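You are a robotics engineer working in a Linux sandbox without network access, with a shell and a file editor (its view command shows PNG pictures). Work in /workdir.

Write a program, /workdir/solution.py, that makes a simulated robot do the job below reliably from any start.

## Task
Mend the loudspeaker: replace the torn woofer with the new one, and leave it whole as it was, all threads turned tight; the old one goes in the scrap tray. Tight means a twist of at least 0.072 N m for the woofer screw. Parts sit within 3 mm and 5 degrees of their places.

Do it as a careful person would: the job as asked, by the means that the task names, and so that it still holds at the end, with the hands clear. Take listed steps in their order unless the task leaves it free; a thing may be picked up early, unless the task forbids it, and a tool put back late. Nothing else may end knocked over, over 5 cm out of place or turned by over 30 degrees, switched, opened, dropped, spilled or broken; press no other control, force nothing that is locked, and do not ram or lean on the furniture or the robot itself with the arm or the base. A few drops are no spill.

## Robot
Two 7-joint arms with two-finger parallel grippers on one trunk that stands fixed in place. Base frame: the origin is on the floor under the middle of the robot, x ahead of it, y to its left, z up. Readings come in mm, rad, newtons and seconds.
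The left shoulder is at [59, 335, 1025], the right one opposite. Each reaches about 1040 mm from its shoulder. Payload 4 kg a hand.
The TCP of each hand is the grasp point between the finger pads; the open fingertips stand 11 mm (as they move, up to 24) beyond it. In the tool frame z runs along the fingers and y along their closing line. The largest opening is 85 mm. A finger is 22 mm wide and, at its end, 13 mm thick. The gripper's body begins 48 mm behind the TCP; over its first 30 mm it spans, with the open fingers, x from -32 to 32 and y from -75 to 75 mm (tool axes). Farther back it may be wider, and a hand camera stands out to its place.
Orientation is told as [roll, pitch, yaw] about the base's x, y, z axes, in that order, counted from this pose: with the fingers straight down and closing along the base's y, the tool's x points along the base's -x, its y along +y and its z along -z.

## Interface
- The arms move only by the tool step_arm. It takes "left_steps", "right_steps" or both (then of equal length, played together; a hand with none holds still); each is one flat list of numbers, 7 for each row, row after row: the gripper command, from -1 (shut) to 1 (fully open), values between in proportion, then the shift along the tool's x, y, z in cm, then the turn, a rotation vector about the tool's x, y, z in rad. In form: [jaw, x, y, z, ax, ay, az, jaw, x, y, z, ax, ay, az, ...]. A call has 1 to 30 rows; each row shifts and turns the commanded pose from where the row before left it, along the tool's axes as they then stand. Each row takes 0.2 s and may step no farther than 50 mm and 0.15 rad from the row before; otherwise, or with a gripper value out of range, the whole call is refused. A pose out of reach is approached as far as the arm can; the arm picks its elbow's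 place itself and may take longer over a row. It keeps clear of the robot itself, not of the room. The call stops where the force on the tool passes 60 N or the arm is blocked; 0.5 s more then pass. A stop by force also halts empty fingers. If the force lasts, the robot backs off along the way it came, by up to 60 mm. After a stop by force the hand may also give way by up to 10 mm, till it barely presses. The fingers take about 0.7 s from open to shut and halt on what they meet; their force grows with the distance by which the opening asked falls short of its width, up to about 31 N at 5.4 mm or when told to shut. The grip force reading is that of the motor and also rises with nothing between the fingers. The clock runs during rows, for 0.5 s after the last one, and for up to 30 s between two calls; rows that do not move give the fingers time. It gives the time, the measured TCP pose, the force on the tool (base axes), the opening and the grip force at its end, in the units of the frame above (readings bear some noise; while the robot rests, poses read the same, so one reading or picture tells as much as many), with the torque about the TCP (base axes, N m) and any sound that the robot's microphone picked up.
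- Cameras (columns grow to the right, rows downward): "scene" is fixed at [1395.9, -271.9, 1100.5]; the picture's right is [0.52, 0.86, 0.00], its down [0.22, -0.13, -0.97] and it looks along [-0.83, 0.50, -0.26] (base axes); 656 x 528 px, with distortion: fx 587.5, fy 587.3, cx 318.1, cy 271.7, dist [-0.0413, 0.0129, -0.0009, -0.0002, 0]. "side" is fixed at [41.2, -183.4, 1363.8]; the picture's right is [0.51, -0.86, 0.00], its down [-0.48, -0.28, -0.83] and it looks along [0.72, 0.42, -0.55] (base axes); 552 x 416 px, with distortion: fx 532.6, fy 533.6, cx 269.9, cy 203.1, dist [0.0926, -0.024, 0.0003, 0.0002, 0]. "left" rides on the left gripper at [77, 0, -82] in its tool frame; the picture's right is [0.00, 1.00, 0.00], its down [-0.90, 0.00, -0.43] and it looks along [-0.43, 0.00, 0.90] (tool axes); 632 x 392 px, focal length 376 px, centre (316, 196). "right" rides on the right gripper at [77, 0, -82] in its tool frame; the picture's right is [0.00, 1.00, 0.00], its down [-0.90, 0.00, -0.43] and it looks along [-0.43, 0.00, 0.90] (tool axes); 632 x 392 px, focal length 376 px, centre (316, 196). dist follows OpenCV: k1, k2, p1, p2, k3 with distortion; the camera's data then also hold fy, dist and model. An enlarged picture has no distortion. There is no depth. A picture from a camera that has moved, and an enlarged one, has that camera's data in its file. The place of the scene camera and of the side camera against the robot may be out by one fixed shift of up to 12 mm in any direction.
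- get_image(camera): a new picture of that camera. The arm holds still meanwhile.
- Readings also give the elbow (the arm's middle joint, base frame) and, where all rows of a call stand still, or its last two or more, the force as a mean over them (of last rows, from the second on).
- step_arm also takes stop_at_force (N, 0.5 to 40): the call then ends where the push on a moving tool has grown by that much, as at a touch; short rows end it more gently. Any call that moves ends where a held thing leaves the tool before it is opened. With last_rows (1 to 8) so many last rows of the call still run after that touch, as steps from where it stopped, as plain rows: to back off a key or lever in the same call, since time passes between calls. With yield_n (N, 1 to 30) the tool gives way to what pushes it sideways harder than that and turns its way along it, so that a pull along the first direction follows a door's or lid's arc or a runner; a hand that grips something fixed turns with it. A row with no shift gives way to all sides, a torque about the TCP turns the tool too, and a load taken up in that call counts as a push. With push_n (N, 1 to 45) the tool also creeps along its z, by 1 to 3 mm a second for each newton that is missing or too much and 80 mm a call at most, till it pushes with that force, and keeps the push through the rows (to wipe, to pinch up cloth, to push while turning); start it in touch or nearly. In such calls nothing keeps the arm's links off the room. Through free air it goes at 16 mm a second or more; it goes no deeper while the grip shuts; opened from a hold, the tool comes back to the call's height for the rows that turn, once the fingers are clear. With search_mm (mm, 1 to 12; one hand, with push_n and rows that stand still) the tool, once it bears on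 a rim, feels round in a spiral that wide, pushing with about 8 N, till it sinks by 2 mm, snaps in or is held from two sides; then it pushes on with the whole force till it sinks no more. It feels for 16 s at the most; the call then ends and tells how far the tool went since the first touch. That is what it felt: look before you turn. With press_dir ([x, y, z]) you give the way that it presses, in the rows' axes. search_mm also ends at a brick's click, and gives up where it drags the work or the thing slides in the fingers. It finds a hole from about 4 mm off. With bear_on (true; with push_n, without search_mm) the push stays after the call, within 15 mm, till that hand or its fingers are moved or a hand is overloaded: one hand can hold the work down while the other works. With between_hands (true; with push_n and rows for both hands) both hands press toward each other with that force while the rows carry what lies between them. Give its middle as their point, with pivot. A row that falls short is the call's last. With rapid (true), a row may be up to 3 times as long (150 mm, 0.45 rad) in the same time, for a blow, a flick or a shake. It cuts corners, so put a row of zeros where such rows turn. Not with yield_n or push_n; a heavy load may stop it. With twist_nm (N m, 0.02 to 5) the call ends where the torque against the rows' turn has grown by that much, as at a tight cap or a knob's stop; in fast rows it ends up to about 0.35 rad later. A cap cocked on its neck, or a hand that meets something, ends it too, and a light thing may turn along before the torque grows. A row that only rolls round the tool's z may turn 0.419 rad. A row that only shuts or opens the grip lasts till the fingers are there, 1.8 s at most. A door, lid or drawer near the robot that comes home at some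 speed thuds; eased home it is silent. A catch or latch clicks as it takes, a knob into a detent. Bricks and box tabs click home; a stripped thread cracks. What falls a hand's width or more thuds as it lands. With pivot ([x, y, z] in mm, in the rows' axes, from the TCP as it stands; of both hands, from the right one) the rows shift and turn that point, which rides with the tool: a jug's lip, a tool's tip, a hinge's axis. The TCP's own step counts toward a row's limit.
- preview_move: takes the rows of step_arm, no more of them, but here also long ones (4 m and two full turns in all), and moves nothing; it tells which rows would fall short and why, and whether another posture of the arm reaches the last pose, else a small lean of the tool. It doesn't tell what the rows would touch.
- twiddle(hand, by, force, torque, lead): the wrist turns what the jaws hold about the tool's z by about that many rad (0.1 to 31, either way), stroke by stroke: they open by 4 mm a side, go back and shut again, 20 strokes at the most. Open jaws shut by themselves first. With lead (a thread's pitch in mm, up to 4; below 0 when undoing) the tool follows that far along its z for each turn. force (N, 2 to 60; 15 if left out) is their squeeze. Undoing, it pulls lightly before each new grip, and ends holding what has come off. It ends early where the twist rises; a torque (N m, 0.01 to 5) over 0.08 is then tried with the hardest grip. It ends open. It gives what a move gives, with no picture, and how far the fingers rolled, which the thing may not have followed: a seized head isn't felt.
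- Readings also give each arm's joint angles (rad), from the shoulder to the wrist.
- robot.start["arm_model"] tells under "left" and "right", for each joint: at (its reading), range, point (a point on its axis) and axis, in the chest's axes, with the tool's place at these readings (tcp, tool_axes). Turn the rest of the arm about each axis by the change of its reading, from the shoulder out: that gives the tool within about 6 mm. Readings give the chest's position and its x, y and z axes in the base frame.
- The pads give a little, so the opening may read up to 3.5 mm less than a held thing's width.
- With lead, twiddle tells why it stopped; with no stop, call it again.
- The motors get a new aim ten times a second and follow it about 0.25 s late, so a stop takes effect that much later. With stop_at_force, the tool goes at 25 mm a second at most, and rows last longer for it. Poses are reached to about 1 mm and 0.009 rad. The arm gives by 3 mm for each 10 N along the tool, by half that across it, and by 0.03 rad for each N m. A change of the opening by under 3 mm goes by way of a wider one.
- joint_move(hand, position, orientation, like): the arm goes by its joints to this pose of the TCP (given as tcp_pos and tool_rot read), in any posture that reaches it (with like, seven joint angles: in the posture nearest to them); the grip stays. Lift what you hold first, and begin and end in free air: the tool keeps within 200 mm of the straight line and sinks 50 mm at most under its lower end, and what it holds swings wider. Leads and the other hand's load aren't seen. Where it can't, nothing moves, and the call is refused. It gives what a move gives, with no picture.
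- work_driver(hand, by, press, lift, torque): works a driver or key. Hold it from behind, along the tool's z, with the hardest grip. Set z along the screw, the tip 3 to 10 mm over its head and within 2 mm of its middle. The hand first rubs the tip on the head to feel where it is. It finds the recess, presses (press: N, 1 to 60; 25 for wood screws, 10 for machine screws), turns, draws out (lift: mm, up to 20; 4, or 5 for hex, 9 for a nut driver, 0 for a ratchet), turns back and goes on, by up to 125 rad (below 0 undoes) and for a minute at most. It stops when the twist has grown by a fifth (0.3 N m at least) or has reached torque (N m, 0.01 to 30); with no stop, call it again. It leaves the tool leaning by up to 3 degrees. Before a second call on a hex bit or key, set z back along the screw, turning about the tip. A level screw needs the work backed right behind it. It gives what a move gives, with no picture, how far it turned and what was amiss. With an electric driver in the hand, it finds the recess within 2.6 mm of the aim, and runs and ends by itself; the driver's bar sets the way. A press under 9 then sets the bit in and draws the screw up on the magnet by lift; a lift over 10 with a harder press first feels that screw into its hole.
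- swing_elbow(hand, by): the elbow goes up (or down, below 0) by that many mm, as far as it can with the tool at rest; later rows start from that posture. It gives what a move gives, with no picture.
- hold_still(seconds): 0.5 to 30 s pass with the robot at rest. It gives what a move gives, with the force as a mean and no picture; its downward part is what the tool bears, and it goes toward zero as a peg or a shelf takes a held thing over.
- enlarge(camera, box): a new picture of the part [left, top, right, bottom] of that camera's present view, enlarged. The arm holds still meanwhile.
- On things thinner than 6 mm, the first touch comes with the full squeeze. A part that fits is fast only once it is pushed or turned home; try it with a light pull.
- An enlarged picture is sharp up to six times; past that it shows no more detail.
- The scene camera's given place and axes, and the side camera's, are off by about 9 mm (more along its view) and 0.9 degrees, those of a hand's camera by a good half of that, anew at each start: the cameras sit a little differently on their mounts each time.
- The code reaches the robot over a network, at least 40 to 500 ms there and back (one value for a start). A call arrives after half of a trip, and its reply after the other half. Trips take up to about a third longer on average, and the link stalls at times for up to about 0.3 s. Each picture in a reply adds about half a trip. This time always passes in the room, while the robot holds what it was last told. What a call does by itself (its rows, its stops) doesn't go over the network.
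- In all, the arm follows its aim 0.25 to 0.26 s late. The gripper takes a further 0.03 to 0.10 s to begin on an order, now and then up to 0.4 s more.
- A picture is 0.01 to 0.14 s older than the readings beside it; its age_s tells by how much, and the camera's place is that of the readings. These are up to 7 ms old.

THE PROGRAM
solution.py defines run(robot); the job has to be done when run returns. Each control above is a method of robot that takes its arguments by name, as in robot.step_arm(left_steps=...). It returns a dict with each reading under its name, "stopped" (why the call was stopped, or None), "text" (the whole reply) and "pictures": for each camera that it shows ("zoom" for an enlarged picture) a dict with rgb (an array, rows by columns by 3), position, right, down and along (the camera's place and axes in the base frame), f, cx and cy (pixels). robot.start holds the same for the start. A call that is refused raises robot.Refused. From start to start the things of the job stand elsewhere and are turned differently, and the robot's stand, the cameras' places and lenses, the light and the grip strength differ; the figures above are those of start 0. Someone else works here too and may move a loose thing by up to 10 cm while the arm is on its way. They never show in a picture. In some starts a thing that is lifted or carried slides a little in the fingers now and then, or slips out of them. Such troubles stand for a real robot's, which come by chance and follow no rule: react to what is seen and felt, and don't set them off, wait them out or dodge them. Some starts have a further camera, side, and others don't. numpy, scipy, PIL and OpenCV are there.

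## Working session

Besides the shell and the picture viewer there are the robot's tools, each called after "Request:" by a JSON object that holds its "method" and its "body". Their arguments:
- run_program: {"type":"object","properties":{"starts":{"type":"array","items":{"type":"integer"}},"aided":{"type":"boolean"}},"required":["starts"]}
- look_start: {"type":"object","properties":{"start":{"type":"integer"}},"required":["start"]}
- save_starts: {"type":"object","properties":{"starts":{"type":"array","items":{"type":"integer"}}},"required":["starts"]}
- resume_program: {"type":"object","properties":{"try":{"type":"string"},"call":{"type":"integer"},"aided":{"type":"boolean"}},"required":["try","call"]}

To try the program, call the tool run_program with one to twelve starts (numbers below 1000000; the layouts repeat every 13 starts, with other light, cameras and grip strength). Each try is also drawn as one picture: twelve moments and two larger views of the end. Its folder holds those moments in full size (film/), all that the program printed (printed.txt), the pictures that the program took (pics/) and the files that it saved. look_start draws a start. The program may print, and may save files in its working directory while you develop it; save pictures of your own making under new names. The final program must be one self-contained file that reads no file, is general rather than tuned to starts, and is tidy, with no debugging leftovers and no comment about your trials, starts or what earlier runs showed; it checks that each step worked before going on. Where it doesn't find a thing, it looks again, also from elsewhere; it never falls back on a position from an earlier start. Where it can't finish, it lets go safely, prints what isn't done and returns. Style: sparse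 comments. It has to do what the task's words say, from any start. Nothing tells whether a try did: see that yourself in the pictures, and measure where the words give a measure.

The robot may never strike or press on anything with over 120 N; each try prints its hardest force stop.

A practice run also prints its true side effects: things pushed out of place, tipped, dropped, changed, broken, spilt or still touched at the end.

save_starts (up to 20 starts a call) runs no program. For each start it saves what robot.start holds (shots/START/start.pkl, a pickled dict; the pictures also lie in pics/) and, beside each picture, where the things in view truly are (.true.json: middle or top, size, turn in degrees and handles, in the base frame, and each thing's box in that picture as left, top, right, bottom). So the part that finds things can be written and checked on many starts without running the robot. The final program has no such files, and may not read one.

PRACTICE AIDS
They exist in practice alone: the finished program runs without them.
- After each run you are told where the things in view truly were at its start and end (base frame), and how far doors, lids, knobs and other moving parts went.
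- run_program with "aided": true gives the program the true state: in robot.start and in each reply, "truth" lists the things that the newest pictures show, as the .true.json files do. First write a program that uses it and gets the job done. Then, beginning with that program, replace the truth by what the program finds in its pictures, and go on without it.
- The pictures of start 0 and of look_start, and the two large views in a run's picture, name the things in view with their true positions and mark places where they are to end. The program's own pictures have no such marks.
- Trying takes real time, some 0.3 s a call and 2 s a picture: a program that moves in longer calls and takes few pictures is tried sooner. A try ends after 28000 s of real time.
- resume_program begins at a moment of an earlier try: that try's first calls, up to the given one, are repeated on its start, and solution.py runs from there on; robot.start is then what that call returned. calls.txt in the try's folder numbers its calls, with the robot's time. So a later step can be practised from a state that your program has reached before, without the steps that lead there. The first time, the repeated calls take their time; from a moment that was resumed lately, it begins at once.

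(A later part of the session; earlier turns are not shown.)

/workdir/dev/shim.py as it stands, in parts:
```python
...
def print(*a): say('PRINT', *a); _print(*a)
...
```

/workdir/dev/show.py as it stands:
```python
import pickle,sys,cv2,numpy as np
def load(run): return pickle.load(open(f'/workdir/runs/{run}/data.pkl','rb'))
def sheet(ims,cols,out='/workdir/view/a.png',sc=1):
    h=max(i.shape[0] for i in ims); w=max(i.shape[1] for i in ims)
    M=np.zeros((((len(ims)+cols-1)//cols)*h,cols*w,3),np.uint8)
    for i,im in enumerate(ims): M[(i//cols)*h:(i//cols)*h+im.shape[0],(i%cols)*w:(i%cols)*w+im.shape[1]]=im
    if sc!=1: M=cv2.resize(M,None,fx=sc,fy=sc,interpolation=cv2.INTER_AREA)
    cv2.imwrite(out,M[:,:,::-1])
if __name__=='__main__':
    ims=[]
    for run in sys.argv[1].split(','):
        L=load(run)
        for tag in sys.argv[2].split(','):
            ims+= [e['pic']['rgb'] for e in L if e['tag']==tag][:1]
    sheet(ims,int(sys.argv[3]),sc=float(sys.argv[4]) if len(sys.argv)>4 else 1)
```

```bash
cd /workdir; ls runs | tail -12; cat dev/x7.py; cat dev/x8.py
```

```text
040_start201
040_start202
040_start203
040_start204
040_start205
040_start206
041_start201
041_start202
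041_start206
042_start201
042_start202
042_start206


def _seat(j, held, offset, dyaw):
    hand, nominal = j.hand, j.overhead(j.cabinet.origin)
    def square(held):
        yaw = bearing(nominal @ held[1][:, 0])
        return rot((yaw + wrap(j.cabinet.yaw - yaw, np.pi / 2) + dyaw) * UP) @ held[1].T
    j.carry(held[0], j.cabinet.origin, square(held))
    view = j.picture(); held = j.measure_woofer(view, held)
    j.cabinet = j.spot(view, BOX, j.cabinet, 0.25, [j.cabinet.yaw]) or j.cabinet
    goal, R = j.cabinet.at(z=FLANGE), square(held)
    hand.put(held[0], goal + (WOOFER_HEIGHT + 5) * UP, R, 1.0, 2)
    hand.feel((6 - WOOFER_HEIGHT) * UP, 3, 4)
    hand.put(held[0], goal + offset + 5 * UP, R, 0.4)
    hand.feel(-6 * UP, 3, 1.2)
    a = hand.at(held[0]) - goal; t0 = hand.reading['clock']
    st = hand.press(8, rest=2, search_mm=3)
    b = hand.at(held[0]) - goal; t1 = hand.reading['clock']; F = hand.read('force')
    txt = [l for l in hand.reading['text'].split('\n') if l and not l.startswith(('left_', 'right_', 'chest', 'clock', 'truth'))]
    hand.release(34, 45)
    c0 = j.cabinet.origin
    cone = j.find_cabinet(overhead=True).settle(CONE, Place(j.cabinet.at(z=FLANGE), 0)); t = _T['new woofer']
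    say('#SEAT off', offset[:2], 'dyaw %.1f' % (dyaw / DEG), 'touch', a, 'after', b, 'F', F, '%.0fs' % (t1 - t0), 'true', t['centre'][2], t['tilt'], 'cab moved', (j.cabinet.origin - c0)[:2], 'cone', (cone.origin - j.cabinet.origin)[:2], 'screws', [s['tilt'] for s in _S], st, txt)
def _yaws(j):
    j.find_cabinet()
    return {c: next((s['yaw'] for s in _S if apart(j.cabinet.local(np.array(s['centre'])), c) < 8), None) for c in CORNERS}
def _r(robot):
    j = Job(robot); hand = j.hand; rng = np.random.default_rng(int(abs(robot.start['left_tcp_pos'][0] * 1000 + robot.start['right_tcp_pos'][1] * 10)))
    try:
        for step in j.find_bearings, j.undo_screws, j.take_out_screws, j.scrap_old_woofer, j.fit_new_woofer: step()
        for size, dyaw in (2.5, 0), (1.6, 0), (1.0, 1.5), (2.0, 1.0), (0, 0):
            held = j.lift_woofer(CONE, Place(j.cabinet.at(z=FLANGE), j.cabinet.yaw), lambda p: j.overhead(p.origin))
            _seat(j, held, size * heading(rng.uniform(0, 6.28)), dyaw * DEG * rng.choice([-1, 1]))
        j.put_in_screws()
        j.find_cabinet(); j.take_driver(); j.set_way(True); j.draw_driver()
        for c in CORNERS: j.tighten(c)
        say('#YAWS tight', _yaws(j))
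        for torque in 0.075, 0.11:
            for c in CORNERS:
                j.seat_bit(c, TIGHT_HEAD, LOOSE_HEAD)
                ok = hand.twist(j.tip, -0.29, 0.01, 4, torque)
                say('#PROOF', c, torque, ok, hand.read('torque')[2])
                j.draw_bit(0.02)
            say('#YAWS', torque, _yaws(j))
        j.dock_driver(); j.set_way(False); j.leave_driver()
        print('done')
    except (Trouble, robot.Refused) as e:
        print('stopped', e)
    j.let_go()
_run = _r


def _yaw(j, c):
    j.picture()
    return next((s['yaw'] for s in _S if apart(j.cabinet.local(np.array(s['centre'])), c) < 8), None)
def _steps(j, c, step, count, limit, name, most=99):
    hand = j.hand; y0 = _yaw(j, c); out = [(0, round(float(hand.read('torque')[2]), 2), y0)]
    for k in range(count):
        hand.play(hand.turned(j.tip, step, 0.03), rest=4)
        tz = float(hand.read('torque')[2]); y = _yaw(j, c)
        out.append((round((k + 1) * step / DEG), round(tz, 2), y))
        if abs(tz) > limit or abs(wrap(y - y0, 360)) > most: break
    say('#CURVE', name, c, 'tipz %.1f' % j.cabinet.local(hand.at(j.tip))[2], 'Fz', hand.read('force')[2], ' '.join('%d:%.2f:%s' % o for o in out))
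def _in(j, c):
    hand = j.hand
    j.seat_bit(c, TIGHT_HEAD, LOOSE_HEAD)
    for _ in range(14):
        if j.cabinet.local(hand.at(j.tip))[2] < 2.4: break
        hand.press(2, hand.turned(j.tip, -0.06, 0.02), rest=3, twist_nm=0.07)
    hand.aim = hand.pose()[0] + 0.3 * UP, hand.aim[1]
def _r(robot):
    j = Job(robot); hand = j.hand
    try:
        j.find_bearings()
        j.find_cabinet(); j.take_driver(); j.set_way(False); j.draw_driver()
        c = CORNERS[3]
        _in(j, c); _steps(j, c, -0.035, 25, 0.2, 'factory fwd'); j.draw_bit(0.05)
        for c in CORNERS: j.undo(c)
        j.dock_driver(); j.set_way(True); j.draw_driver()
        draw = j.draw_bit
        def logged(unwind=0.0):
            a = _yaw(j, c); tz = hand.read('torque')[2]; draw(unwind); say('#DRAW', c, tz, a, _yaw(j, c))
        for c in CORNERS:
            j.draw_bit = logged; j.tighten(c); j.draw_bit = draw
        for c in CORNERS[0], CORNERS[3]:
            _in(j, c); _steps(j, c, -0.035, 25, 0.22, 'fwd'); _steps(j, c, 0.035, 30, 0.4, 'back', 20); _steps(j, c, -0.035, 36, 0.22, 'fwd again'); j.draw_bit(0.05)
        j.dock_driver(); j.set_way(False); j.leave_driver()
        print('done')
    except (Trouble, robot.Refused) as e:
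        print('stopped', e)
    j.let_go()
_run = _r
```

```bash
cd /workdir; grep -h "#SEAT" runs/040_*/log.txt | cut -c1-200 | sed -E 's/ +/ /g'; for d in runs/03[4-9]_*; do awk -v d=$d '/seat_woofer/{f=1} /^# feed/{if(f){print d, $0}; f=0} /insert_screw/{f=0}' $d/log.txt; done | sed -E 's/ +/ /g' | cut -c1-90
```

```text
#SEAT off [-0.13 2.5 ] dyaw -0.0 touch [0.19 2.33 1.73] after [-2.05 0.21 -1.12] F [-2.2 -0.8 -1. ] 12s true 853.0 0 cab moved [-1.76 -0.56] cone [0.43 0.96] screws [0, 0, 0, 0] stopped in row 2 (le
#SEAT off [ 1.43 -0.72] dyaw -0.0 touch [ 2.14 -1.15 2.53] after [-0.53 -0.43 -0.93] F [ 1.5 -1.9 -0.9] 16s true 853.0 0 cab moved [ 0.28 -0.25] cone [-0.8 0.01] screws [0, 0, 0, 0] stopped in row 
#SEAT off [ 0.56 -0.83] dyaw -1.5 touch [ 0.74 -1.07 2.31] after [ 0.69 -0.47 -1.24] F [-0.4 0.7 -1.2] 14s true 853.0 0 cab moved [ 0.44 -0.25] cone [ 0.75 -0.49] screws [0, 0, 0, 0] stopped in row 
#SEAT off [ 1.31 -1.51] dyaw -1.0 touch [ 2.21 -1.26 2.68] after [ 0.14 -0.25 -1.29] F [ 0. -0.5 -0.8] 15s true 853.0 0 cab moved [-0.33 -0.26] cone [0.66 0.11] screws [0, 0, 0, 0] stopped in row 2 
#SEAT off [-0. -0.] dyaw -0.0 touch [ 0.88 -0.75 -0.2 ] after [-0.46 -0.06 -1.58] F [-0.2 1.3 5.9] 17s true 853.0 0 cab moved [0.31 0.21] cone [-0.47 -0.13] screws [0, 0, 0, 0] None ["left joints al
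#SEAT off [0.14 2.5 ] dyaw -0.0 touch [0.84 2.24 2.16] after [-1.41 -1.33 -1.2 ] F [ 0.9 -0.2 -0.7] 17s true 853.0 0 cab moved [-0.9 -0.39] cone [ 0.53 -0.5 ] screws [0, 0, 0, 0] stopped in row 2 (le
#SEAT off [ 0.76 -1.41] dyaw 0.0 touch [ 1.28 -1.6 2.16] after [-0.79 -1.09 -1.61] F [-0.1 -0.9 -1.4] 17s true 853.0 0 cab moved [-0.39 -0.25] cone [ 0.61 -0.32] screws [0, 0, 0, 0] stopped in row 2
#SEAT off [-0.89 0.46] dyaw -1.5 touch [-0.5 0.56 2.08] after [-1.65 0.43 0.17] F [-3.1 1.7 5.4] 17s true 856.0 0 cab moved [-2.68 -0.58] cone [2.73 0.66] screws [0, 0, 0, 0] None ["left joint
#SEAT off [-1.67 -1.1 ] dyaw -1.0 touch [-1.79 -1.3 2.04] after [-0.61 -0.01 -1.56] F [ 0.5 -0.6 -1.7] 12s true 853.0 0 cab moved [-0.35 0.08] cone [0.78 0.46] screws [0, 0, 0, 0] stopped in row 2 
#SEAT off [0. 0.] dyaw 0.0 touch [-0.35 -0.33 0.92] after [-0.86 -1.27 -1.21] F [-0.3 -0.3 -0.7] 11s true 853.0 0 cab moved [-0.28 -0.2 ] cone [ 0.69 -0.44] screws [0, 0, 0, 0] stopped in row 2 (left
#SEAT off [ 0.69 -2.4 ] dyaw 0.0 touch [ 0.97 -2.79 2.89] after [-1.17 -2.71 1.04] F [ 0.9 -0.1 -1.4] 12s true 855.0 2 cab moved [-0.68 -0.3 ] cone [-1.3 -2.36] screws [0, 0, 0, 0] stopped in row 2
#SEAT off [ 0.44 -1.54] dyaw -0.0 touch [ 1.14 -0.75 1.5 ] after [-0.09 -0.79 -0.77] F [ 0.5 -0.1 -0.4] 11s true 853.0 0 cab moved [-0.94 -0.44] cone [ 0.57 -0.31] screws [0, 0, 0, 0] stopped in row 
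#SEAT off [ 0.17 -0.99] dyaw 1.5 touch [-0.14 -1.15 2.44] after [-0.31 0.76 -0.88] F [-0.7 0.3 -2. ] 12s true 853.0 0 cab moved [-1.43 0.07] cone [1.05 0.78] screws [0, 0, 0, 0] stopped in row 2 (
#SEAT off [ 1.81 -0.85] dyaw -1.0 touch [ 2.97 -0.8 1.71] after [ 0.93 -0.95 -1.06] F [-0.1 -1.1 -1. ] 12s true 853.0 0 cab moved [-0.36 -0.18] cone [ 0.61 -0.24] screws [0, 0, 0, 0] stopped in row 
#SEAT off [-0. -0.] dyaw 0.0 touch [ 0.29 -0.69 0.03] after [-1.29 -1.33 -1.7 ] F [-1.9 4.1 3.9] 17s true 853.0 0 cab moved [-2.66 -0.33] cone [ 0.54 -0.57] screws [0, 0, 0, 0] None ["left joints a
#SEAT off [-0.87 -2.34] dyaw -0.0 touch [-0.55 -1.55 1.8 ] after [-0.08 0.17 -0.57] F [ 0.2 -0.7 -1.1] 13s true 853.0 0 cab moved [0.21 0.46] cone [0.56 0.03] screws [0, 0, 0, 0] stopped in row 2 (l
#SEAT off [0.45 1.54] dyaw -0.0 touch [1.23 1.41 2.59] after [-1.53 0.29 -0.77] F [ 1.9 -0.9 -1.9] 10s true 853.0 0 cab moved [-0.25 0.32] cone [-0.75 0.12] screws [0, 0, 0, 0] stopped in row 2 (le
#SEAT off [ 0.98 -0.19] dyaw -1.5 touch [ 0.63 -0.62 2.37] after [-1.71 0.36 -0.72] F [-0.7 -0.6 0.4] 10s true 853.0 0 cab moved [-1.3 0.12] cone [0.03 0.14] screws [0, 0, 0, 0] stopped in row 2 
#SEAT off [ 1.95 -0.45] dyaw -1.0 touch [ 2.06 -1.12 2.76] after [ 2.17 -0.36 -1.35] F [2.1 6.9 3.3] 17s true 853.0 0 cab moved [1.16 0.44] cone [ 0.15 -0.36] screws [0, 0, 0, 0] None ["left joints a
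#SEAT off [-0. 0.] dyaw 0.0 touch [ 0.21 0.84 -0.66] after [-1.49 1.45 -0.6 ] F [ 0.1 -0.2 -1.8] 6s true 853.0 0 cab moved [-0.37 0.4 ] cone [-0.63 0.92] screws [0, 0, 0, 0] stopped in row 2 (lef
#SEAT off [-1.1 -2.24] dyaw 0.0 touch [-1.87 -1.77 2.27] after [-1.03 -0.43 -1.05] F [ 1. 1. -0.1] 8s true 853.0 0 cab moved [-0.16 -0.02] cone [-0.49 -0.58] screws [78, 0, 0, 0] stopped in row 2
#SEAT off [-0.61 1.48] dyaw -0.0 touch [-0.93 1.61 1.99] after [-1.12 0.94 -1.4 ] F [ 0.4 -0.8 -0.1] 13s true 853.0 0 cab moved [-0.23 0.01] cone [-0.7 0.77] screws [78, 0, 0, 0] stopped in row
#SEAT off [-0.92 0.4 ] dyaw 1.5 touch [-1.04 0.6 2.05] after [ 0.03 -0.83 -1.32] F [ 2.7 -0.2 -1.1] 15s true 853.0 0 cab moved [ 0.01 -0.13] cone [-0.56 -0.62] screws [78, 0, 0, 0] stopped in row 
#SEAT off [-0.3 -1.98] dyaw -1.0 touch [-0.24 -0.92 1.85] after [ 0.03 0.97 -1.26] F [ 1.2 -0.9 -1.1] 12s true 853.0 0 cab moved [-0.48 0.13] cone [0.69 1.04] screws [78, 0, 0, 0] stopped in row 2
#SEAT off [0. 0.] dyaw -0.0 touch [ 0. 0.52 -0.64] after [-0.52 0.64 -0.93] F [ 1.3 -1.4 -1.3] 8s true 853.0 0 cab moved [-0.12 -0.08] cone [-0.87 0.77] screws [78, 0, 0, 0] stopped in row 2 (lef
#SEAT off [-2.49 -0.21] dyaw 0.0 touch [-2.61 -0.05 0.83] after [-0.59 0.37 -1.47] F [ 1.1 -0.5 -0.8] 12s true 853.0 0 cab moved [0.03 0.06] cone [-0.67 0.69] screws [0, 0, 0, 0] stopped in row 2 (
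#SEAT off [0.24 1.58] dyaw -0.0 touch [0.57 1.61 1.99] after [-1.34 0.48 -1.13] F [-0.8 -0.6 -1.7] 9s true 853.0 0 cab moved [-1.18 0.14] cone [0.23 0.8 ] screws [0, 0, 0, 0] stopped in row 2 (left 
#SEAT off [-0.34 -0.94] dyaw 1.5 touch [ 0.87 -0.68 2.15] after [ 0.6 -0.68 -1.47] F [ 2.5 -1. -1.9] 12s true 853.0 0 cab moved [ 1.09 -0.35] cone [-0.69 0.49] screws [0, 0, 0, 0] stopped in row 2
#SEAT off [-1.34 1.49] dyaw -1.0 touch [-0.57 1.16 2.41] after [-1.94 2.88 0.28] F [-0.1 -0.4 -1.3] 9s true 855.0 2 cab moved [-1.03 0.31] cone [-0.59 2.94] screws [0, 0, 0, 0] stopped in row 2
#SEAT off [0. 0.] dyaw -0.0 touch [ 0.57 -0.86 0.9 ] after [ 0.53 0.74 -1.23] F [ 0. 0.8 -2.5] 12s true 853.0 0 cab moved [-0.24 0.57] cone [0.7 0.69] screws [0, 0, 0, 0] stopped in row 2 (left 
runs/039_start1 # feed True [-0.59 0.01 -0.41]
runs/039_start10 # feed True [-0.12 -0.14 -0.02]
runs/039_start11 # feed True [ 0.38 0.85 -0.24]
runs/039_start2 # feed True [ 0.85 -0.38 1.02]
runs/039_start2 # feed True [ 0.44 0.32 -0.46]
runs/039_start20 # feed True [0.62 0.21 0.84]
runs/039_start21 # feed True [ 0.01 -0.86 -0.01]
runs/039_start3 # feed True [-0.09 -0.13 0.16]
runs/039_start5 # feed True [ 0.3 -0.2 -0.36]
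runs/039_start6 # feed True [-0.18 0.03 0.43]awk: fatal: cannot open file `runs/035_start111/log.txt' for reading: No such file or directory
```

```bash
cd /workdir; for d in runs/03[0-9]_* runs/040_*; do [ -f $d/log.txt ] && awk -v d=$d '/seat_woofer/{f=1} /^# feed/{if(f){print d, $0}; f=0} /insert_screw/{f=0}' $d/log.txt; done | sed -E 's/ +/ /g; s/runs.//; s/# feed//' | cut -c1-90 | paste - - - ; grep -n -B14 -A40 "feed True \[0.62 0.21 0.84\]" runs/039_start20/log.txt | sed -E 's/ +/ /g' | cut -c1-200
```

```text
039_start1  True [-0.59 0.01 -0.41]	039_start10  True [-0.12 -0.14 -0.02]	039_start11  True [ 0.38 0.85 -0.24]
039_start2  True [ 0.85 -0.38 1.02]	039_start2  True [ 0.44 0.32 -0.46]	039_start20  True [0.62 0.21 0.84]
039_start21  True [ 0.01 -0.86 -0.01]	039_start3  True [-0.09 -0.13 0.16]	039_start5  True [ 0.3 -0.2 -0.36]
039_start6  True [-0.18 0.03 0.43]	040_start201  True [ 0.62 0.05 -0.43]	040_start202  True [ 0.8 -0.05 1.15]
040_start202  True [-0.04 0.02 -0.46]	040_start203  True [ 0.6 0.58 -0.12]	040_start204  True [ 0.75 0.1 -0.63]
040_start205  True [0.56 0.47 1.02]	040_start205  True [ 0.33 0.53 -0.29]	040_start206  True [ 0.58 -0.53 -0.63]
525- 250 444 fit_new_woofer/seat_woofer l 13 {'stop_at_force': 3} [620.6 69.5 905.5] F [ 0.2 -0.8 -5. ] Tz -0.04 w 19.5 j 1.34 -0.76 
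526- 251 445 fit_new_woofer/seat_woofer/feed l 2 [620.3 70.2 899.9] F [-0.2 0.5 -4.4] Tz 0.01 w 19.5 j 1.34 -0.77 
527- 252 446 fit_new_woofer/seat_woofer/feed l 2 [618.9 70.4 900. ] F [-0.4 0.8 -4. ] Tz -0.02 w 19.5 j 1.35 -0.76 
528- 253 447 fit_new_woofer/seat_woofer/feed l 2 [619.1 70.4 899.6] F [ 0.1 -0.1 -4.2] Tz 0.0 w 19.5 j 1.35 -0.76 
529- 254 448 fit_new_woofer/seat_woofer/feed l 2 [619.3 70.4 899.9] F [ 0.6 -0.5 -2.8] Tz -0.02 w 19.5 j 1.34 -0.77 
530-# put miss [-0.33 0.16 0.01]
531- 255 450 fit_new_woofer/seat_woofer/feed l 6 {'stop_at_force': 3} [620.2 69.2 897.5] F [-0.2 0.2 -3.5] Tz -0.01 w 19.5 j 1.34 -0.77 !! ['TOUCH']
532- 256 451 fit_new_woofer/seat_woofer/feed l 2 [619.9 69.6 899.5] F [ 0.5 0.1 -3.4] Tz -0.01 w 19.5 j 1.34 -0.77 
533- 257 452 fit_new_woofer/seat_woofer/feed l 2 [620.1 70.9 898.9] F [ 0.2 0.2 -3.2] Tz 0.0 w 19.5 j 1.34 -0.76 
534- 258 453 fit_new_woofer/seat_woofer/feed l 2 [620.1 70.9 899. ] F [-0.8 -0.3 -4.2] Tz 0.0 w 19.5 j 1.34 -0.76 
535- 259 454 fit_new_woofer/seat_woofer/feed l 2 [620.3 70.7 899.5] F [ 0.7 -0.6 -4. ] Tz 0.0 w 19.5 j 1.35 -0.77 
536- 260 456 fit_new_woofer/seat_woofer/feed l 2 [620.3 70.3 899.4] F [-0.6 0.4 -5.1] Tz 0.0 w 19.5 j 1.35 -0.76 
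537-# put miss [ 0.02 0.06 -0.07]
538- 261 458 fit_new_woofer/seat_woofer/feed l 6 {'stop_at_force': 3} [620.1 70.5 895.7] F [ 0.4 -0.8 -2.3] Tz 0.01 w 19.5 j 1.36 -0.77 !! ['TOUCH']
539:# feed True [0.62 0.21 0.84]
540- 262 460 fit_new_woofer/seat_woofer l 4 [620.1 70.5 895.6] F [ 0.1 -0.6 -0.8] Tz 0.01 w 34.2 j 1.35 -0.77 
541- 263 461 fit_new_woofer/seat_woofer l 4 [620.5 70.5 942.4] F [0.4 0.2 0.7] Tz 0.0 w 34.2 j 1.28 -0.74 
542- 264 464 fit_new_woofer/find_cabinet l 8 [ 574.9 132.1 1020.8] F [ 0.7 0.2 -0.8] Tz -0.04 w 34.2 j 1.44 -0.09 
543- 265 get_image fit_new_woofer/find_cabinet
544-# settle CABINET [625.07 70.71 870.12] 355.3 sup 0.74
545-# cabinet [625.07 70.71 870.12] 355.33 sup 0.74 err [ 0.56 -0.45 0.12] -5.0 screws [([-54.4, 88.2, 7.9], 0), ([-54.3, 136.3, 7.9], 0), ([54.0, 87.0, 7.9], 0), ([56.9, 137.4, 7.9], 0)]
546-# settle CONE [626.17 70.96 871.12] 0.0 sup 0.94
547-#PLAN put_in_screws {'woofer': []}
548- 266 470 insert_screw/pick_screw/find_cabinet l 23 [ 604.8 108.1 1029.9] F [-0.2 -0.3 0.5] Tz -0.04 w 24.0 j 1.20 2.22 
549- 267 get_image insert_screw/pick_screw/find_cabinet
550-# settle CABINET [624.53 70.8 870.12] 355.1 sup 0.61
551-# cabinet [624.53 70.8 870.12] 355.15 sup 0.61 err [ 0.02 -0.36 0.12] -5.0 screws [([-54.2, 87.9, 7.9], 0), ([-54.2, 136.1, 7.9], 0), ([54.3, 87.1, 7.9], 0), ([57.0, 137.5, 7.9], 0)]
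552- 268 473 insert_screw/pick_screw l 10 [578.1 161.4 918.6] F [-0.5 -0.9 -0.3] Tz 0.01 w 24.0 j 1.44 1.37 
553- 269 enlarge insert_screw/pick_screw/see_head
554-# settle SCREW_HEAD [578.24 162.79 886.12] 0.0 sup 0.94
555-# head [0.21 0.13] true (array([-0.03, 0.34, -0.12]), 0, -42.0)
556- 270 474 insert_screw/pick_screw l 2 [577.5 161.1 914.5] F [ 0.5 -0.2 0.6] Tz 0.0 w 24.0 j 1.45 1.37 
557-# put miss [-0.28 -1.01 0.33]
558- 271 476 insert_screw/pick_screw l 4 {'stop_at_force': 3} [577.3 162.6 904.4] F [ 0.8 -0.5 0.4] Tz 0.01 w 24.0 j 1.47 1.36 
559- 272 477 insert_screw/pick_screw l 2 [577.3 162.7 903.9] F [-0.2 -0.4 -0.4] Tz 0.02 w 24.0 j 1.47 1.35 
560- 273 478 insert_screw/pick_screw l 2 [578.5 162.4 903.6] F [-0.6 -0.6 -0.2] Tz 0.0 w 24.0 j 1.48 1.35 
561- 274 479 insert_screw/pick_screw l 2 [578.2 162.7 904.8] F [ 0. 1.2 -0.1] Tz 0.01 w 24.0 j 1.48 1.35 
562- 275 480 insert_screw/pick_screw l 2 [577.8 162.1 903.2] F [ 0. -0.7 0.6] Tz -0.03 w 24.0 j 1.47 1.36 
563-# put miss [ 0.02 -0.19 -0.98]
564- 276 482 insert_screw/pick_screw l 4 [577.8 162.1 903.4] F [ 0.6 0.7 -0.4] Tz 0.01 w 9.4 j 1.47 1.36 
565- 277 484 insert_screw/pick_screw l 5 {'stop_at_force': 6} [577.5 162.2 915.8] F [-0.4 -1.2 0. ] Tz 0.0 w 9.4 j 1.46 1.38 
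566- 278 485 insert_screw/pick_screw l 2 [577.6 162. 925.3] F [ 0. -0.4 -0.8] Tz -0.01 w 9.4 j 1.44 1.40 
567- 279 488 insert_screw/carry_screw l 12 [581.4 35.4 914.4] F [-0.3 0.1 -0.4] Tz 0.0 w 9.4 j 1.44 2.03 
568- 280 enlarge insert_screw/carry_screw/see_head
569-# settle SCREW_HEAD [582.29 35.77 897.13] 0.0 sup 1.00
570-# head [-0.12 0.4 ] true (array([-0.41, 0.62, -0.13]), 0, -94.0)
571- 281 490 insert_screw/feed l 2 [580.4 34.4 907.4] F [-0.2 -0.2 1.2] Tz 0.01 w 9.4 j 1.45 2.02 
572- 282 491 insert_screw/feed l 2 [581.3 35.3 906.4] F [ 0.3 -0.4 -1.2] Tz 0.03 w 9.4 j 1.45 2.01 
573-# put miss [-0.06 0.05 0.01]
574- 283 493 insert_screw/feed l 10 {'stop_at_force': 1.5} [581.3 35.8 897.5] F [ 0.3 -0.9 0.7] Tz -0.03 w 9.4 j 1.46 2.00 !! ['TOUCH']
575-# feed True [-0.06 0.55 0.11]
576- 284 495 insert_screw/release_screw l 4 [582.5 36.7 897.3] F [-0.5 0.2 -2.2] Tz 0.01 w 24.3 j 1.46 2.00 
577- 285 496 insert_screw/release_screw l 3 [583. 36.8 911.8] F [-0.3 0.9 0.1] Tz 0.05 w 24.3 j 1.44 2.03 
578- 286 enlarge insert_screw/see_head
579-# settle SCREW_HEAD [582.24 35.93 880.12] 0.0 sup 0.97
```

```bash
cd /workdir; for r in 040_start202 040_start205 039_start2; do echo == $r; awk '/seat_woofer/{f=1} f{print} /insert_screw|#SEAT/{if(f) exit}' runs/$r/log.txt | grep -E "^#|TOUCH" | sed -E 's/ +/ /g; s/screws.*//' | cut -c1-170 | head -34; done
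```

```text
== 040_start202
# free WOOFER [625.14 72.96 954.46] sup 0.66
# woofer [-1.62 0.24 24.08] moved [-1.23 0.03 0.66] tilt [-0.33 -0.29] err [ 0.14 -0.04 -0.54] 0 yaw -5.2 -95.0
# settle BOX [624.61 71.63 870.77] 355.1 sup 0.40
# put miss [-0.48 -0.26 -0.08]
# put miss [-0. -0.45 -0.16]
 206 360 fit_new_woofer/seat_woofer/feed l 6 {'stop_at_force': 3} [621.6 73.9 896.6] F [-0.7 -0.6 -3.4] Tz 0.02 w 19.5 j 1.41 -0.12 !! ['TOUCH']
# feed True [ 0.8 -0.05 1.15]
# settle CABINET [624.56 71.75 870.77] 355.2 sup 0.57
# cabinet [624.56 71.75 870.77] 355.20 sup 0.57 err [0.05 0.6 0.77] -5.0 
# settle CONE [627.35 71.79 871.77] 0.0 sup 0.62
# settle BOX [624.41 71.41 870.77] 355.2 sup 0.46
# cabinet [624.41 71.41 870.77] 355.24 sup 0.46 err [-0.11 0.25 0.77] -5.0 
# search CONE [648.08 91.18 791.77] 0.0 sup 0.18
# search CONE [626.28 71.6 871.77] 0.0 sup 0.61
# search CONE [594.81 73.48 921.77] 0.0 sup 0.24
# search CONE [710.44 89.14 791.77] 0.0 sup 0.22
# search CONE [626.28 71.6 871.77] 0.0 sup 0.61
# search CONE [691.35 92.27 921.77] 0.0 sup 0.22
# search CONE [559.79 205.12 791.77] 0.0 sup 0.01
# search CONE [633.78 171.98 871.77] 0.0 sup 0.53
# search CONE [579.35 274.6 921.77] 0.0 sup 0.12
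# search CONE [550.45 96.43 791.77] 0.0 sup 0.03
# search CONE [514.96 68.02 871.77] 0.0 sup 0.03
# search CONE [504.99 174.75 921.77] 0.0 sup 0.07
# search CONE [643.37 34.43 791.77] 0.0 sup 0.19
# search CONE [626.28 71.6 871.77] 0.0 sup 0.61
# search CONE [594.81 73.48 921.77] 0.0 sup 0.24
# search CONE [803.55 100.24 791.77] 0.0 sup 0.31
# search CONE [748.88 84.91 871.77] 0.0 sup 0.40
# search CONE [691.35 92.27 921.77] 0.0 sup 0.22
# search CONE [523.08 40.44 791.77] 0.0 sup 0.00
# search CONE [514.69 66.55 871.77] 0.0 sup 0.04
# search CONE [509.99 -21.36 921.77] 0.0 sup 0.04
# search CONE [611.75 332.24 791.77] 0.0 sup 0.11
== 040_start205
# free WOOFER [643.44 -16.61 952.98] sup 0.66
# woofer [-0.73 0.07 25.19] moved [-0.16 -0.43 0.61] tilt [0.27 0.01] err [ 0.44 -0.61 -1.02] 0 yaw 10.7 -79.0
# settle BOX [641.81 -15.1 869.99] 10.2 sup 0.37
# put miss [ 1.34 -0.23 0.41]
# put miss [0.07 0.95 0.3 ]
 220 328 fit_new_woofer/seat_woofer/feed l 6 {'stop_at_force': 3} [636.8 -10.5 897.8] F [ 0.3 0.6 -2.9] Tz -0.01 w 19.8 j 1.18 -0.05 !! ['TOUCH']
# put miss [ 0.13 -0.33 0.5 ]
 224 332 fit_new_woofer/seat_woofer/feed l 6 {'stop_at_force': 3} [637.6 -12.6 897.9] F [-0.1 0.1 -3. ] Tz 0.02 w 19.8 j 1.18 -0.06 !! ['TOUCH']
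# put miss [ 0.04 0.14 -0.4 ]
 228 337 fit_new_woofer/seat_woofer/feed l 6 {'stop_at_force': 3} [637.1 -11.6 896.5] F [-1.9 -0.6 -2.8] Tz -0.09 w 19.8 j 1.18 -0.06 !! ['TOUCH']
# feed True [0.56 0.47 1.02]
# settle CABINET [641.46 -15.22 869.99] 10.2 sup 0.62
# cabinet [641.46 -15.22 869.99] 10.19 sup 0.62 err [ 0.52 -0.83 -0.01] 10.0 
# settle CONE [642.87 -15.33 870.99] 0.0 sup 0.53
# settle BOX [641.44 -15.02 869.99] 10.2 sup 0.53
# cabinet [641.44 -15.02 869.99] 10.17 sup 0.53 err [ 0.5 -0.63 -0.01] 10.0 
# search CONE [560.36 97.25 790.99] 0.0 sup 0.07
# search CONE [641.72 -15.41 870.99] 0.0 sup 0.57
# search CONE [601.96 -9.61 920.99] 0.0 sup 0.25
# search CONE [729.72 6.99 790.99] 0.0 sup 0.11
# search CONE [641.72 -15.41 870.99] 0.0 sup 0.57
# search CONE [683.11 6.36 920.99] 0.0 sup 0.19
# search CONE [560.36 97.25 790.99] 0.0 sup 0.07
# search CONE [624.12 82.99 870.99] 0.0 sup 0.29
# search CONE [587.46 90.34 920.99] 0.0 sup 0.08
# search CONE [560.36 97.25 790.99] 0.0 sup 0.07
# search CONE [516.85 86.04 870.99] 0.0 sup 0.06
# search CONE [518.87 84.41 920.99] 0.0 sup 0.07
# search CONE [590.64 -66.16 790.99] 0.0 sup 0.18
# search CONE [641.73 -15.37 870.99] 0.0 sup 0.57
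# search CONE [601.96 -9.61 920.99] 0.0 sup 0.25
# search CONE [829.19 12.8 790.99] 0.0 sup 0.25
# search CONE [742.42 -7.5 870.99] 0.0 sup 0.29
# search CONE [696.39 9.44 920.99] 0.0 sup 0.25
== 039_start2
# settle BOX [629.98 21.63 869.95] 3.4 sup 0.52
# cabinet [629.98 21.63 869.95] 3.36 sup 0.52 err [-0.11 -0.43 -0.05] 3.0 
# search CONE [355.11 -8.07 790.95] 0.0 sup 0.93
# search CONE [342.31 -11.82 870.95] 0.0 sup 0.26
# search CONE [320.14 3.22 920.95] 0.0 sup 0.21
# search CONE [387.97 13.96 790.95] 0.0 sup 0.10
# search CONE [512.79 -12.06 870.95] 0.0 sup 0.10
# search CONE [471.97 -21.87 920.95] 0.0 sup 0.11
# search CONE [334.53 18.66 790.95] 0.0 sup 0.18
# search CONE [336.36 4.59 870.95] 0.0 sup 0.19
# search CONE [320.14 3.22 920.95] 0.0 sup 0.21
# search CONE [334.53 18.66 790.95] 0.0 sup 0.18
# search CONE [342.31 -11.82 870.95] 0.0 sup 0.26
# search CONE [320.14 3.22 920.95] 0.0 sup 0.21
# search CONE [351.5 -50.19 790.95] 0.0 sup 0.12
# search CONE [ 434.36 -100.02 870.95] 0.0 sup 0.08
# search CONE [419.14 -91.97 920.95] 0.0 sup 0.10
# search CONE [550.6 -21.69 790.95] 0.0 sup 0.21
# search CONE [561.14 -23.14 870.95] 0.0 sup 0.12
# search CONE [471.97 -21.87 920.95] 0.0 sup 0.11
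# search CONE [ 286.94 -130.57 790.95] 0.0 sup 0.10
# search CONE [ 283.44 -110.09 870.95] 0.0 sup 0.07
# search CONE [ 179.89 -143.63 920.95] 0.0 sup 0.03
# search CONE [341.95 207.34 790.95] 0.0 sup 0.19
# search CONE [321.18 172.17 870.95] 0.0 sup 0.17
# search CONE [308.26 150.34 920.95] 0.0 sup 0.12
# search CONE [ 510.22 -131.39 790.95] 0.0 sup 0.24
# search CONE [ 527.29 -138.82 870.95] 0.0 sup 0.15
# search CONE [476.74 -96.75 920.95] 0.0 sup 0.21
# search CONE [226.32 -1.95 790.95] 0.0 sup 0.12
# search CONE [227.73 4.58 870.95] 0.0 sup 0.11
# search CONE [228.56 8.18 920.95] 0.0 sup 0.14
# search CONE [545.86 136.37 790.95] 0.0 sup 0.08
# search CONE [504.69 117.16 870.95] 0.0 sup 0.10
```

```bash
cd /workdir; for f in runs/*/log.txt; do awk -v d=$f '/fit_new_woofer\/find_cabinet/{g=1} /settle CONE/{if(g) last=$0; g=0} /insert_screw/{ if(last) print last; exit}' $f; done | sed -E 's/.*sup //' | sort -n | tr '\n' ' '; ls -d runs/*/log.txt | wc -l; du -sh runs
```

```text
0.67 0.69 0.71 0.72 0.76 0.90 0.92 0.93 0.93 0.94 0.94 0.94 0.96 0.96 0.97 0.99 0.99 0.99 0.99 1.00 1.00 1.00 1.00 1.00 1.00 1.00 1.00 1.00 1.00 1.00 1.00 1.00 1.00 1.00 1.00 1.00 1.00 1.00 1.00 1.00 1.00 1.00 1.00 1.00 1.00 1.00 1.00 1.00 1.00 1.00 1.00 1.00 1.00 1.00 1.00 141
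4.2G	runs
```

```bash
cd /workdir; for f in runs/*/log.txt; do awk -v d=$f '/fit_new_woofer\/find_cabinet/{g=1} /^# cabinet/{cab=$0} /^# feed/{fd=$0} /settle CONE/{if(g) {last=$0; c=cab}; g=0} /insert_screw/{ if(last) print d, last, substr(c,1,40), fd; exit}' $f; done | grep -E "sup 0\.[678]" | sed -E 's/ +/ /g'; df -h /workdir | tail -1
```

```text
runs/025_start35/log.txt # settle CONE [636.25 187.43 871.2 ] 0.0 sup 0.76 # cabinet [636.29 186.98 870.2 ] 355.04 # feed True [ 0.02 -0.03 -0.65]
runs/026_start46/log.txt # settle CONE [625.31 70.23 870.79] 0.0 sup 0.71 # cabinet [624.6 70.35 869.79] 355.25 # feed True [ 1.14 -0.11 0.07]
runs/026_start48/log.txt # settle CONE [638.5 185.95 871.31] 0.0 sup 0.69 # cabinet [636.81 186.62 870.31] 355.02 # feed True [ 0.8 -0.24 0.79]
runs/026_start53/log.txt # settle CONE [637. 52.7 871.18] 0.0 sup 0.67 # cabinet [635.21 53.2 870.18] 1.68 su # feed True [ 1.27 -0.31 0.78]
runs/034_start106/log.txt # settle CONE [631.59 21.63 871.07] 0.0 sup 0.72 # cabinet [629.92 21.81 870.07] 3.34 su # feed True [1.06 0.03 0.76]
/dev/vda        252G  5.6G   76G   7% /
```

```bash
cd /workdir; cat dev/v.py | head -30; ls runs/026_start48 runs/034_start106; python - <<'E'
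import pickle
def load(d):
    out=[]
    with open(f'/workdir/runs/{d}/data.pkl','rb') as f:
        while True:
            try: out.append(pickle.load(f))
            except EOFError: return out
for d in ['025_start35','026_start46','026_start48','026_start53','039_start20','040_start202','040_start205']:
    try: L=load(d)
    except Exception as e: print(d,e); continue
    last=None; print(d)
    for r in L:
        t={x['name']:x for x in r['truth'] or []}
        if 'new woofer' in t and t['new woofer']['centre'][2]>840 and t['new woofer']['centre'][2]<865:
            v=(tuple(t['new woofer']['centre']),t['new woofer']['tilt'],t['new woofer']['yaw'])
            if v!=last: print('  ',r['n'],r['tag'],v, t.get('spare loudspeaker',{}).get('centre'), t.get('spare loudspeaker',{}).get('yaw'))
            last=v
E
```

```text
import sys,pickle,glob,time; sys.path.insert(0,'/workdir/dev')
from show import load,sheet
for f in sorted(glob.glob('/workdir/src/[a-c]_*.py')): exec(open(f).read())
np.set_printoptions(suppress=True,precision=2,linewidth=200)
R16=['016_start%d'%i for i in (13,14,15,16,17,18,19,20,21,22,24)]
def tr(e,name):
    for t in e['truth'] or []:
        if t['name']==name: return t
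def toolpose(e,side='left'):
    r=e['read']; return np.array(r[side+'_tcp_pos']),Rotation.from_euler('xyz',r[side+'_tool_rot']).as_matrix()@FLIP
def tags(L,*t): return [e for e in L if e['tag'] in t]
def flat(v,place,reach,grain):
    s=np.arange(-round(reach/grain),round(reach/grain)+1)*grain
    P=place.origin+s[None,:,None]*place.R[:,0]+s[::-1,None,None]*place.R[:,1]
    return np.uint8(np.nan_to_num(v.sample(v.pixel(P))))
def draw(v,outline,origin,R,col=(0,255,0),im=None,k=1):
    if im is None: im=cv2.resize(np.array(v.picture['rgb']),None,fx=k,fy=k,interpolation=cv2.INTER_CUBIC)
    for p in v.pixel(origin+outline[:,:3]@R.T):
        q=(p+0.5)*k-0.5
        if abs(q).max()<5000: cv2.circle(im,(int(round(q[0]*8)),int(round(q[1]*8))),6,col,-1,cv2.LINE_AA,3)
    return im
MT=pickle.load(open('/workdir/dev/mounts.pkl','rb'))
def vw(run,e): return View(e['pic'],e['mount'] if 'mount' in e else np.r_[MT[run][:6],0,0,0] if run in MT else np.zeros(9))
def tplace(e,name,z):
    t=tr(e,name); return Place(level(t.get('centre',t.get('top')),z),t['yaw']*DEG)
def grid(im,reach,grain,step):
    im=im.copy(); n=round(reach/grain)
    for s in np.arange(-(reach//step)*step,reach+1e-6,step):
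        k=int(round(s/grain))+n
        im[k,::6]=(0,255,0); im[::6,k]=(0,255,0)
runs/026_start48:
calls.txt
data.pkl
film.png
log.txt
printed.txt
solution.py

runs/034_start106:
calls.txt
data.pkl
film.png
log.txt
printed.txt
solution.py
025_start35
   208 fit_new_woofer/find_cabinet ((636.0, 187.0, 853.0), 0, 85.0) [640.0, 227.0, 806.0] -5.0
026_start46
   210 fit_new_woofer/find_cabinet ((625.0, 70.0, 853.0), 0, -95.0) [628.0, 111.0, 806.0] -5.0
026_start48
   208 fit_new_woofer/find_cabinet ((639.0, 186.0, 855.0), 2, 86.0) [640.0, 227.0, 806.0] -5.0
   229 insert_screw/see_head ((638.0, 186.0, 855.0), 2, 85.0) [640.0, 226.0, 806.0] -5.0
   260 insert_screw/see_head ((637.0, 186.0, 853.0), 0, 85.0) [640.0, 226.0, 806.0] -5.0
   279 insert_screw/see_head ((638.0, 187.0, 853.0), 0, 85.0) [640.0, 226.0, 806.0] -5.0
   297 insert_screw/see_head ((637.0, 186.0, 853.0), 0, 85.0) [640.0, 226.0, 806.0] -5.0
026_start53
   249 fit_new_woofer/find_cabinet ((637.0, 53.0, 855.0), 2, 92.0) [634.0, 93.0, 806.0] 2.0
   323 insert_screw/see_head ((635.0, 53.0, 853.0), 0, 91.0) [634.0, 93.0, 806.0] 2.0
   347 insert_screw/see_head ((635.0, 52.0, 853.0), 0, 91.0) [634.0, 93.0, 806.0] 2.0
039_start20
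   265 fit_new_woofer/find_cabinet ((626.0, 71.0, 855.0), 2, -95.0) [628.0, 111.0, 806.0] -5.0
   312 insert_screw/see_head ((624.0, 71.0, 853.0), 0, -96.0) [628.0, 111.0, 806.0] -5.0
   403 tighten/seat_bit ((623.0, 71.0, 853.0), 0, -96.0) [627.0, 110.0, 806.0] -5.0
040_start202
   210 fit_new_woofer/find_cabinet ((628.0, 71.0, 855.0), 2, -95.0) [628.0, 111.0, 806.0] -5.0
   238 fit_new_woofer/find_cabinet ((626.0, 71.0, 853.0), 0, -95.0) [628.0, 111.0, 806.0] -5.0
   261 find_cabinet ((625.0, 70.0, 853.0), 0, -95.0) [628.0, 111.0, 806.0] -5.0
   302 find_cabinet ((623.0, 72.0, 856.0), 0, -99.0) [626.0, 110.0, 806.0] -6.0
   321 find_cabinet ((622.0, 71.0, 853.0), 0, -96.0) [625.0, 110.0, 806.0] -6.0
   345 find_cabinet ((622.0, 70.0, 853.0), 0, -96.0) [625.0, 110.0, 806.0] -6.0
   391 insert_screw/see_head ((621.0, 70.0, 853.0), 0, -96.0) [625.0, 111.0, 806.0] -6.0
   487 find_cabinet ((620.0, 70.0, 853.0), 0, -97.0) [624.0, 111.0, 806.0] -7.0
040_start205
   232 fit_new_woofer/find_cabinet ((643.0, -14.0, 855.0), 2, -79.0) [634.0, 25.0, 806.0] 10.0
   262 fit_new_woofer/find_cabinet ((642.0, -14.0, 853.0), 0, -80.0) [634.0, 25.0, 806.0] 10.0
   284 find_cabinet ((641.0, -16.0, 853.0), 0, -80.0) [634.0, 24.0, 806.0] 10.0
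   308 find_cabinet ((640.0, -14.0, 853.0), 0, -80.0) [634.0, 24.0, 806.0] 10.0
   333 find_cabinet ((641.0, -16.0, 853.0), 0, -80.0) [634.0, 24.0, 806.0] 10.0
   358 find_cabinet ((642.0, -14.0, 853.0), 0, -80.0) [634.0, 24.0, 806.0] 10.0
   380 find_cabinet ((640.0, -14.0, 853.0), 0, -80.0) [634.0, 24.0, 806.0] 10.0
```

```bash
cd /workdir; for f in runs/*/log.txt; do awk -v d=$f '/fit_new_woofer/{g=1} /^# feed/{if(g) fd=fd " " $NF} /TOUCH/{if(g && /feed/) n++} /^# cabinet/{cx=$3; cy=$4} /settle CONE/{if(g) last=$0; c=cx " " cy} /insert_screw/{ if(last) print d, n, fd, "|", last, c; exit}' $f; done | sed -E 's/ +/ /g; s/runs.//; s/.log.txt//; s/[][]//g; s/# settle CONE //' | awk '{i=1; while($i!="|") i++; printf "%s n=%s z=%s off %.1f %.1f sup %s\n",$1,$2,$(i-1),$(i+1)-$(i+7),$(i+2)-$(i+8),$(i+6)}' | sort -t= -k3 -g | paste - -
```

```text
034_start102 n=1 z=-0.76 off 0.5 -0.4 sup 1.00	034_start109 n=-0.68 z=-0.68 off 0.6 0.4 sup 0.97
037_start117 n=-0.66 z=-0.66 off 0.6 0.0 sup 1.00	025_start35 n=1 z=-0.65 off -0.0 0.5 sup 0.76
040_start204 n=-0.63 z=-0.63 off -0.6 0.9 sup 1.00	040_start206 n=1 z=-0.63 off 0.7 0.7 sup 0.99
037_start121 n=-0.62 z=-0.62 off -0.1 -0.3 sup 0.99	034_start107 n=1 z=-0.55 off 0.7 0.4 sup 1.00
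034_start101 n=-0.53 z=-0.53 off -0.0 0.3 sup 1.00	024_start32 n=-0.51 z=-0.51 off 0.7 0.4 sup 1.00
034_start112 n=2 z=-0.47 off 0.5 0.1 sup 1.00	039_start2 n=1 z=-0.46 off 0.6 0.8 sup 1.00
040_start202 n=1 z=-0.46 off 0.7 -0.4 sup 1.00	026_start58 n=1 z=-0.45 off 0.0 0.3 sup 0.93
037_start122 n=-0.43 z=-0.43 off 0.6 0.7 sup 1.00	040_start201 n=-0.43 z=-0.43 off -0.5 -0.1 sup 1.00
039_start1 n=2 z=-0.41 off -0.2 0.5 sup 0.92	039_start5 n=-0.36 z=-0.36 off 0.7 0.4 sup 1.00
037_start118 n=-0.34 z=-0.34 off 0.5 -0.1 sup 0.94	037_start120 n=-0.29 z=-0.29 off 0.1 0.5 sup 1.00
040_start205 n=3 z=-0.29 off -0.9 0.8 sup 0.96	037_start114 n=2 z=-0.28 off -0.2 0.3 sup 1.00
024_start30 n=1 z=-0.27 off 0.5 0.3 sup 1.00	037_start124 n=-0.24 z=-0.24 off -0.4 0.4 sup 0.99
039_start11 n=1 z=-0.24 off 0.2 0.8 sup 1.00	026_start56 n=1 z=-0.22 off -0.1 0.1 sup 1.00
026_start51 n=-0.21 z=-0.21 off -0.5 0.3 sup 1.00	034_start110 n=1 z=-0.17 off 0.1 -0.0 sup 1.00
034_start104 n=1 z=-0.13 off -0.2 -0.4 sup 1.00	040_start203 n=-0.12 z=-0.12 off 0.5 -0.6 sup 1.00
026_start55 n=-0.09 z=-0.09 off 0.3 0.8 sup 1.00	021_start0 n=-0.04 z=-0.04 off 0.0 0.2 sup 1.00
037_start113 n=1 z=-0.04 off 0.2 0.6 sup 1.00	034_start105 n=-0.03 z=-0.03 off 0.7 -0.1 sup 1.00
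039_start10 n=-0.02 z=-0.02 off -0.3 -0.5 sup 1.00	039_start21 n=1 z=-0.01 off -0.1 -0.1 sup 1.00
024_start29 n=0.03 z=0.03 off 0.3 0.1 sup 1.00	026_start46 n=1 z=0.07 off 0.7 -0.1 sup 0.71
026_start47 n=1 z=0.08 off -0.1 0.2 sup 1.00	039_start3 n=0.16 z=0.16 off 0.4 -0.4 sup 0.96
026_start52 n=0.23 z=0.23 off -0.2 0.0 sup 0.90	037_start115 n=1 z=0.27 off -0.1 0.3 sup 1.00
037_start116 n=4 z=0.32 off -0.3 0.1 sup 1.00	039_start6 n=1 z=0.43 off -0.3 0.1 sup 1.00
025_start44 n=1 z=0.44 off 0.5 0.3 sup 1.00	034_start106 n=1 z=0.76 off 1.7 -0.2 sup 0.72
026_start53 n=1 z=0.78 off 1.8 -0.5 sup 0.67	026_start48 n=1 z=0.79 off 1.7 -0.7 sup 0.69
024_start28 n=6 z=0.81 off 0.9 -0.4 sup 1.00	039_start20 n=2 z=0.84 off 1.1 0.2 sup 0.94
034_start108 n=1 z=1 off 0.1 0.5 sup 0.96	024_start27 n=6 z=1.04 off 0.2 0.0 sup 1.00
025_start34 n=12 z=5.92 off 0.7 0.5 sup 1.00	026_start49 n=| z=026_start49 off 0.7 -0.3 sup 0.99
026_start54 n=| z=026_start54 off -0.2 -0.3 sup 1.00	
```

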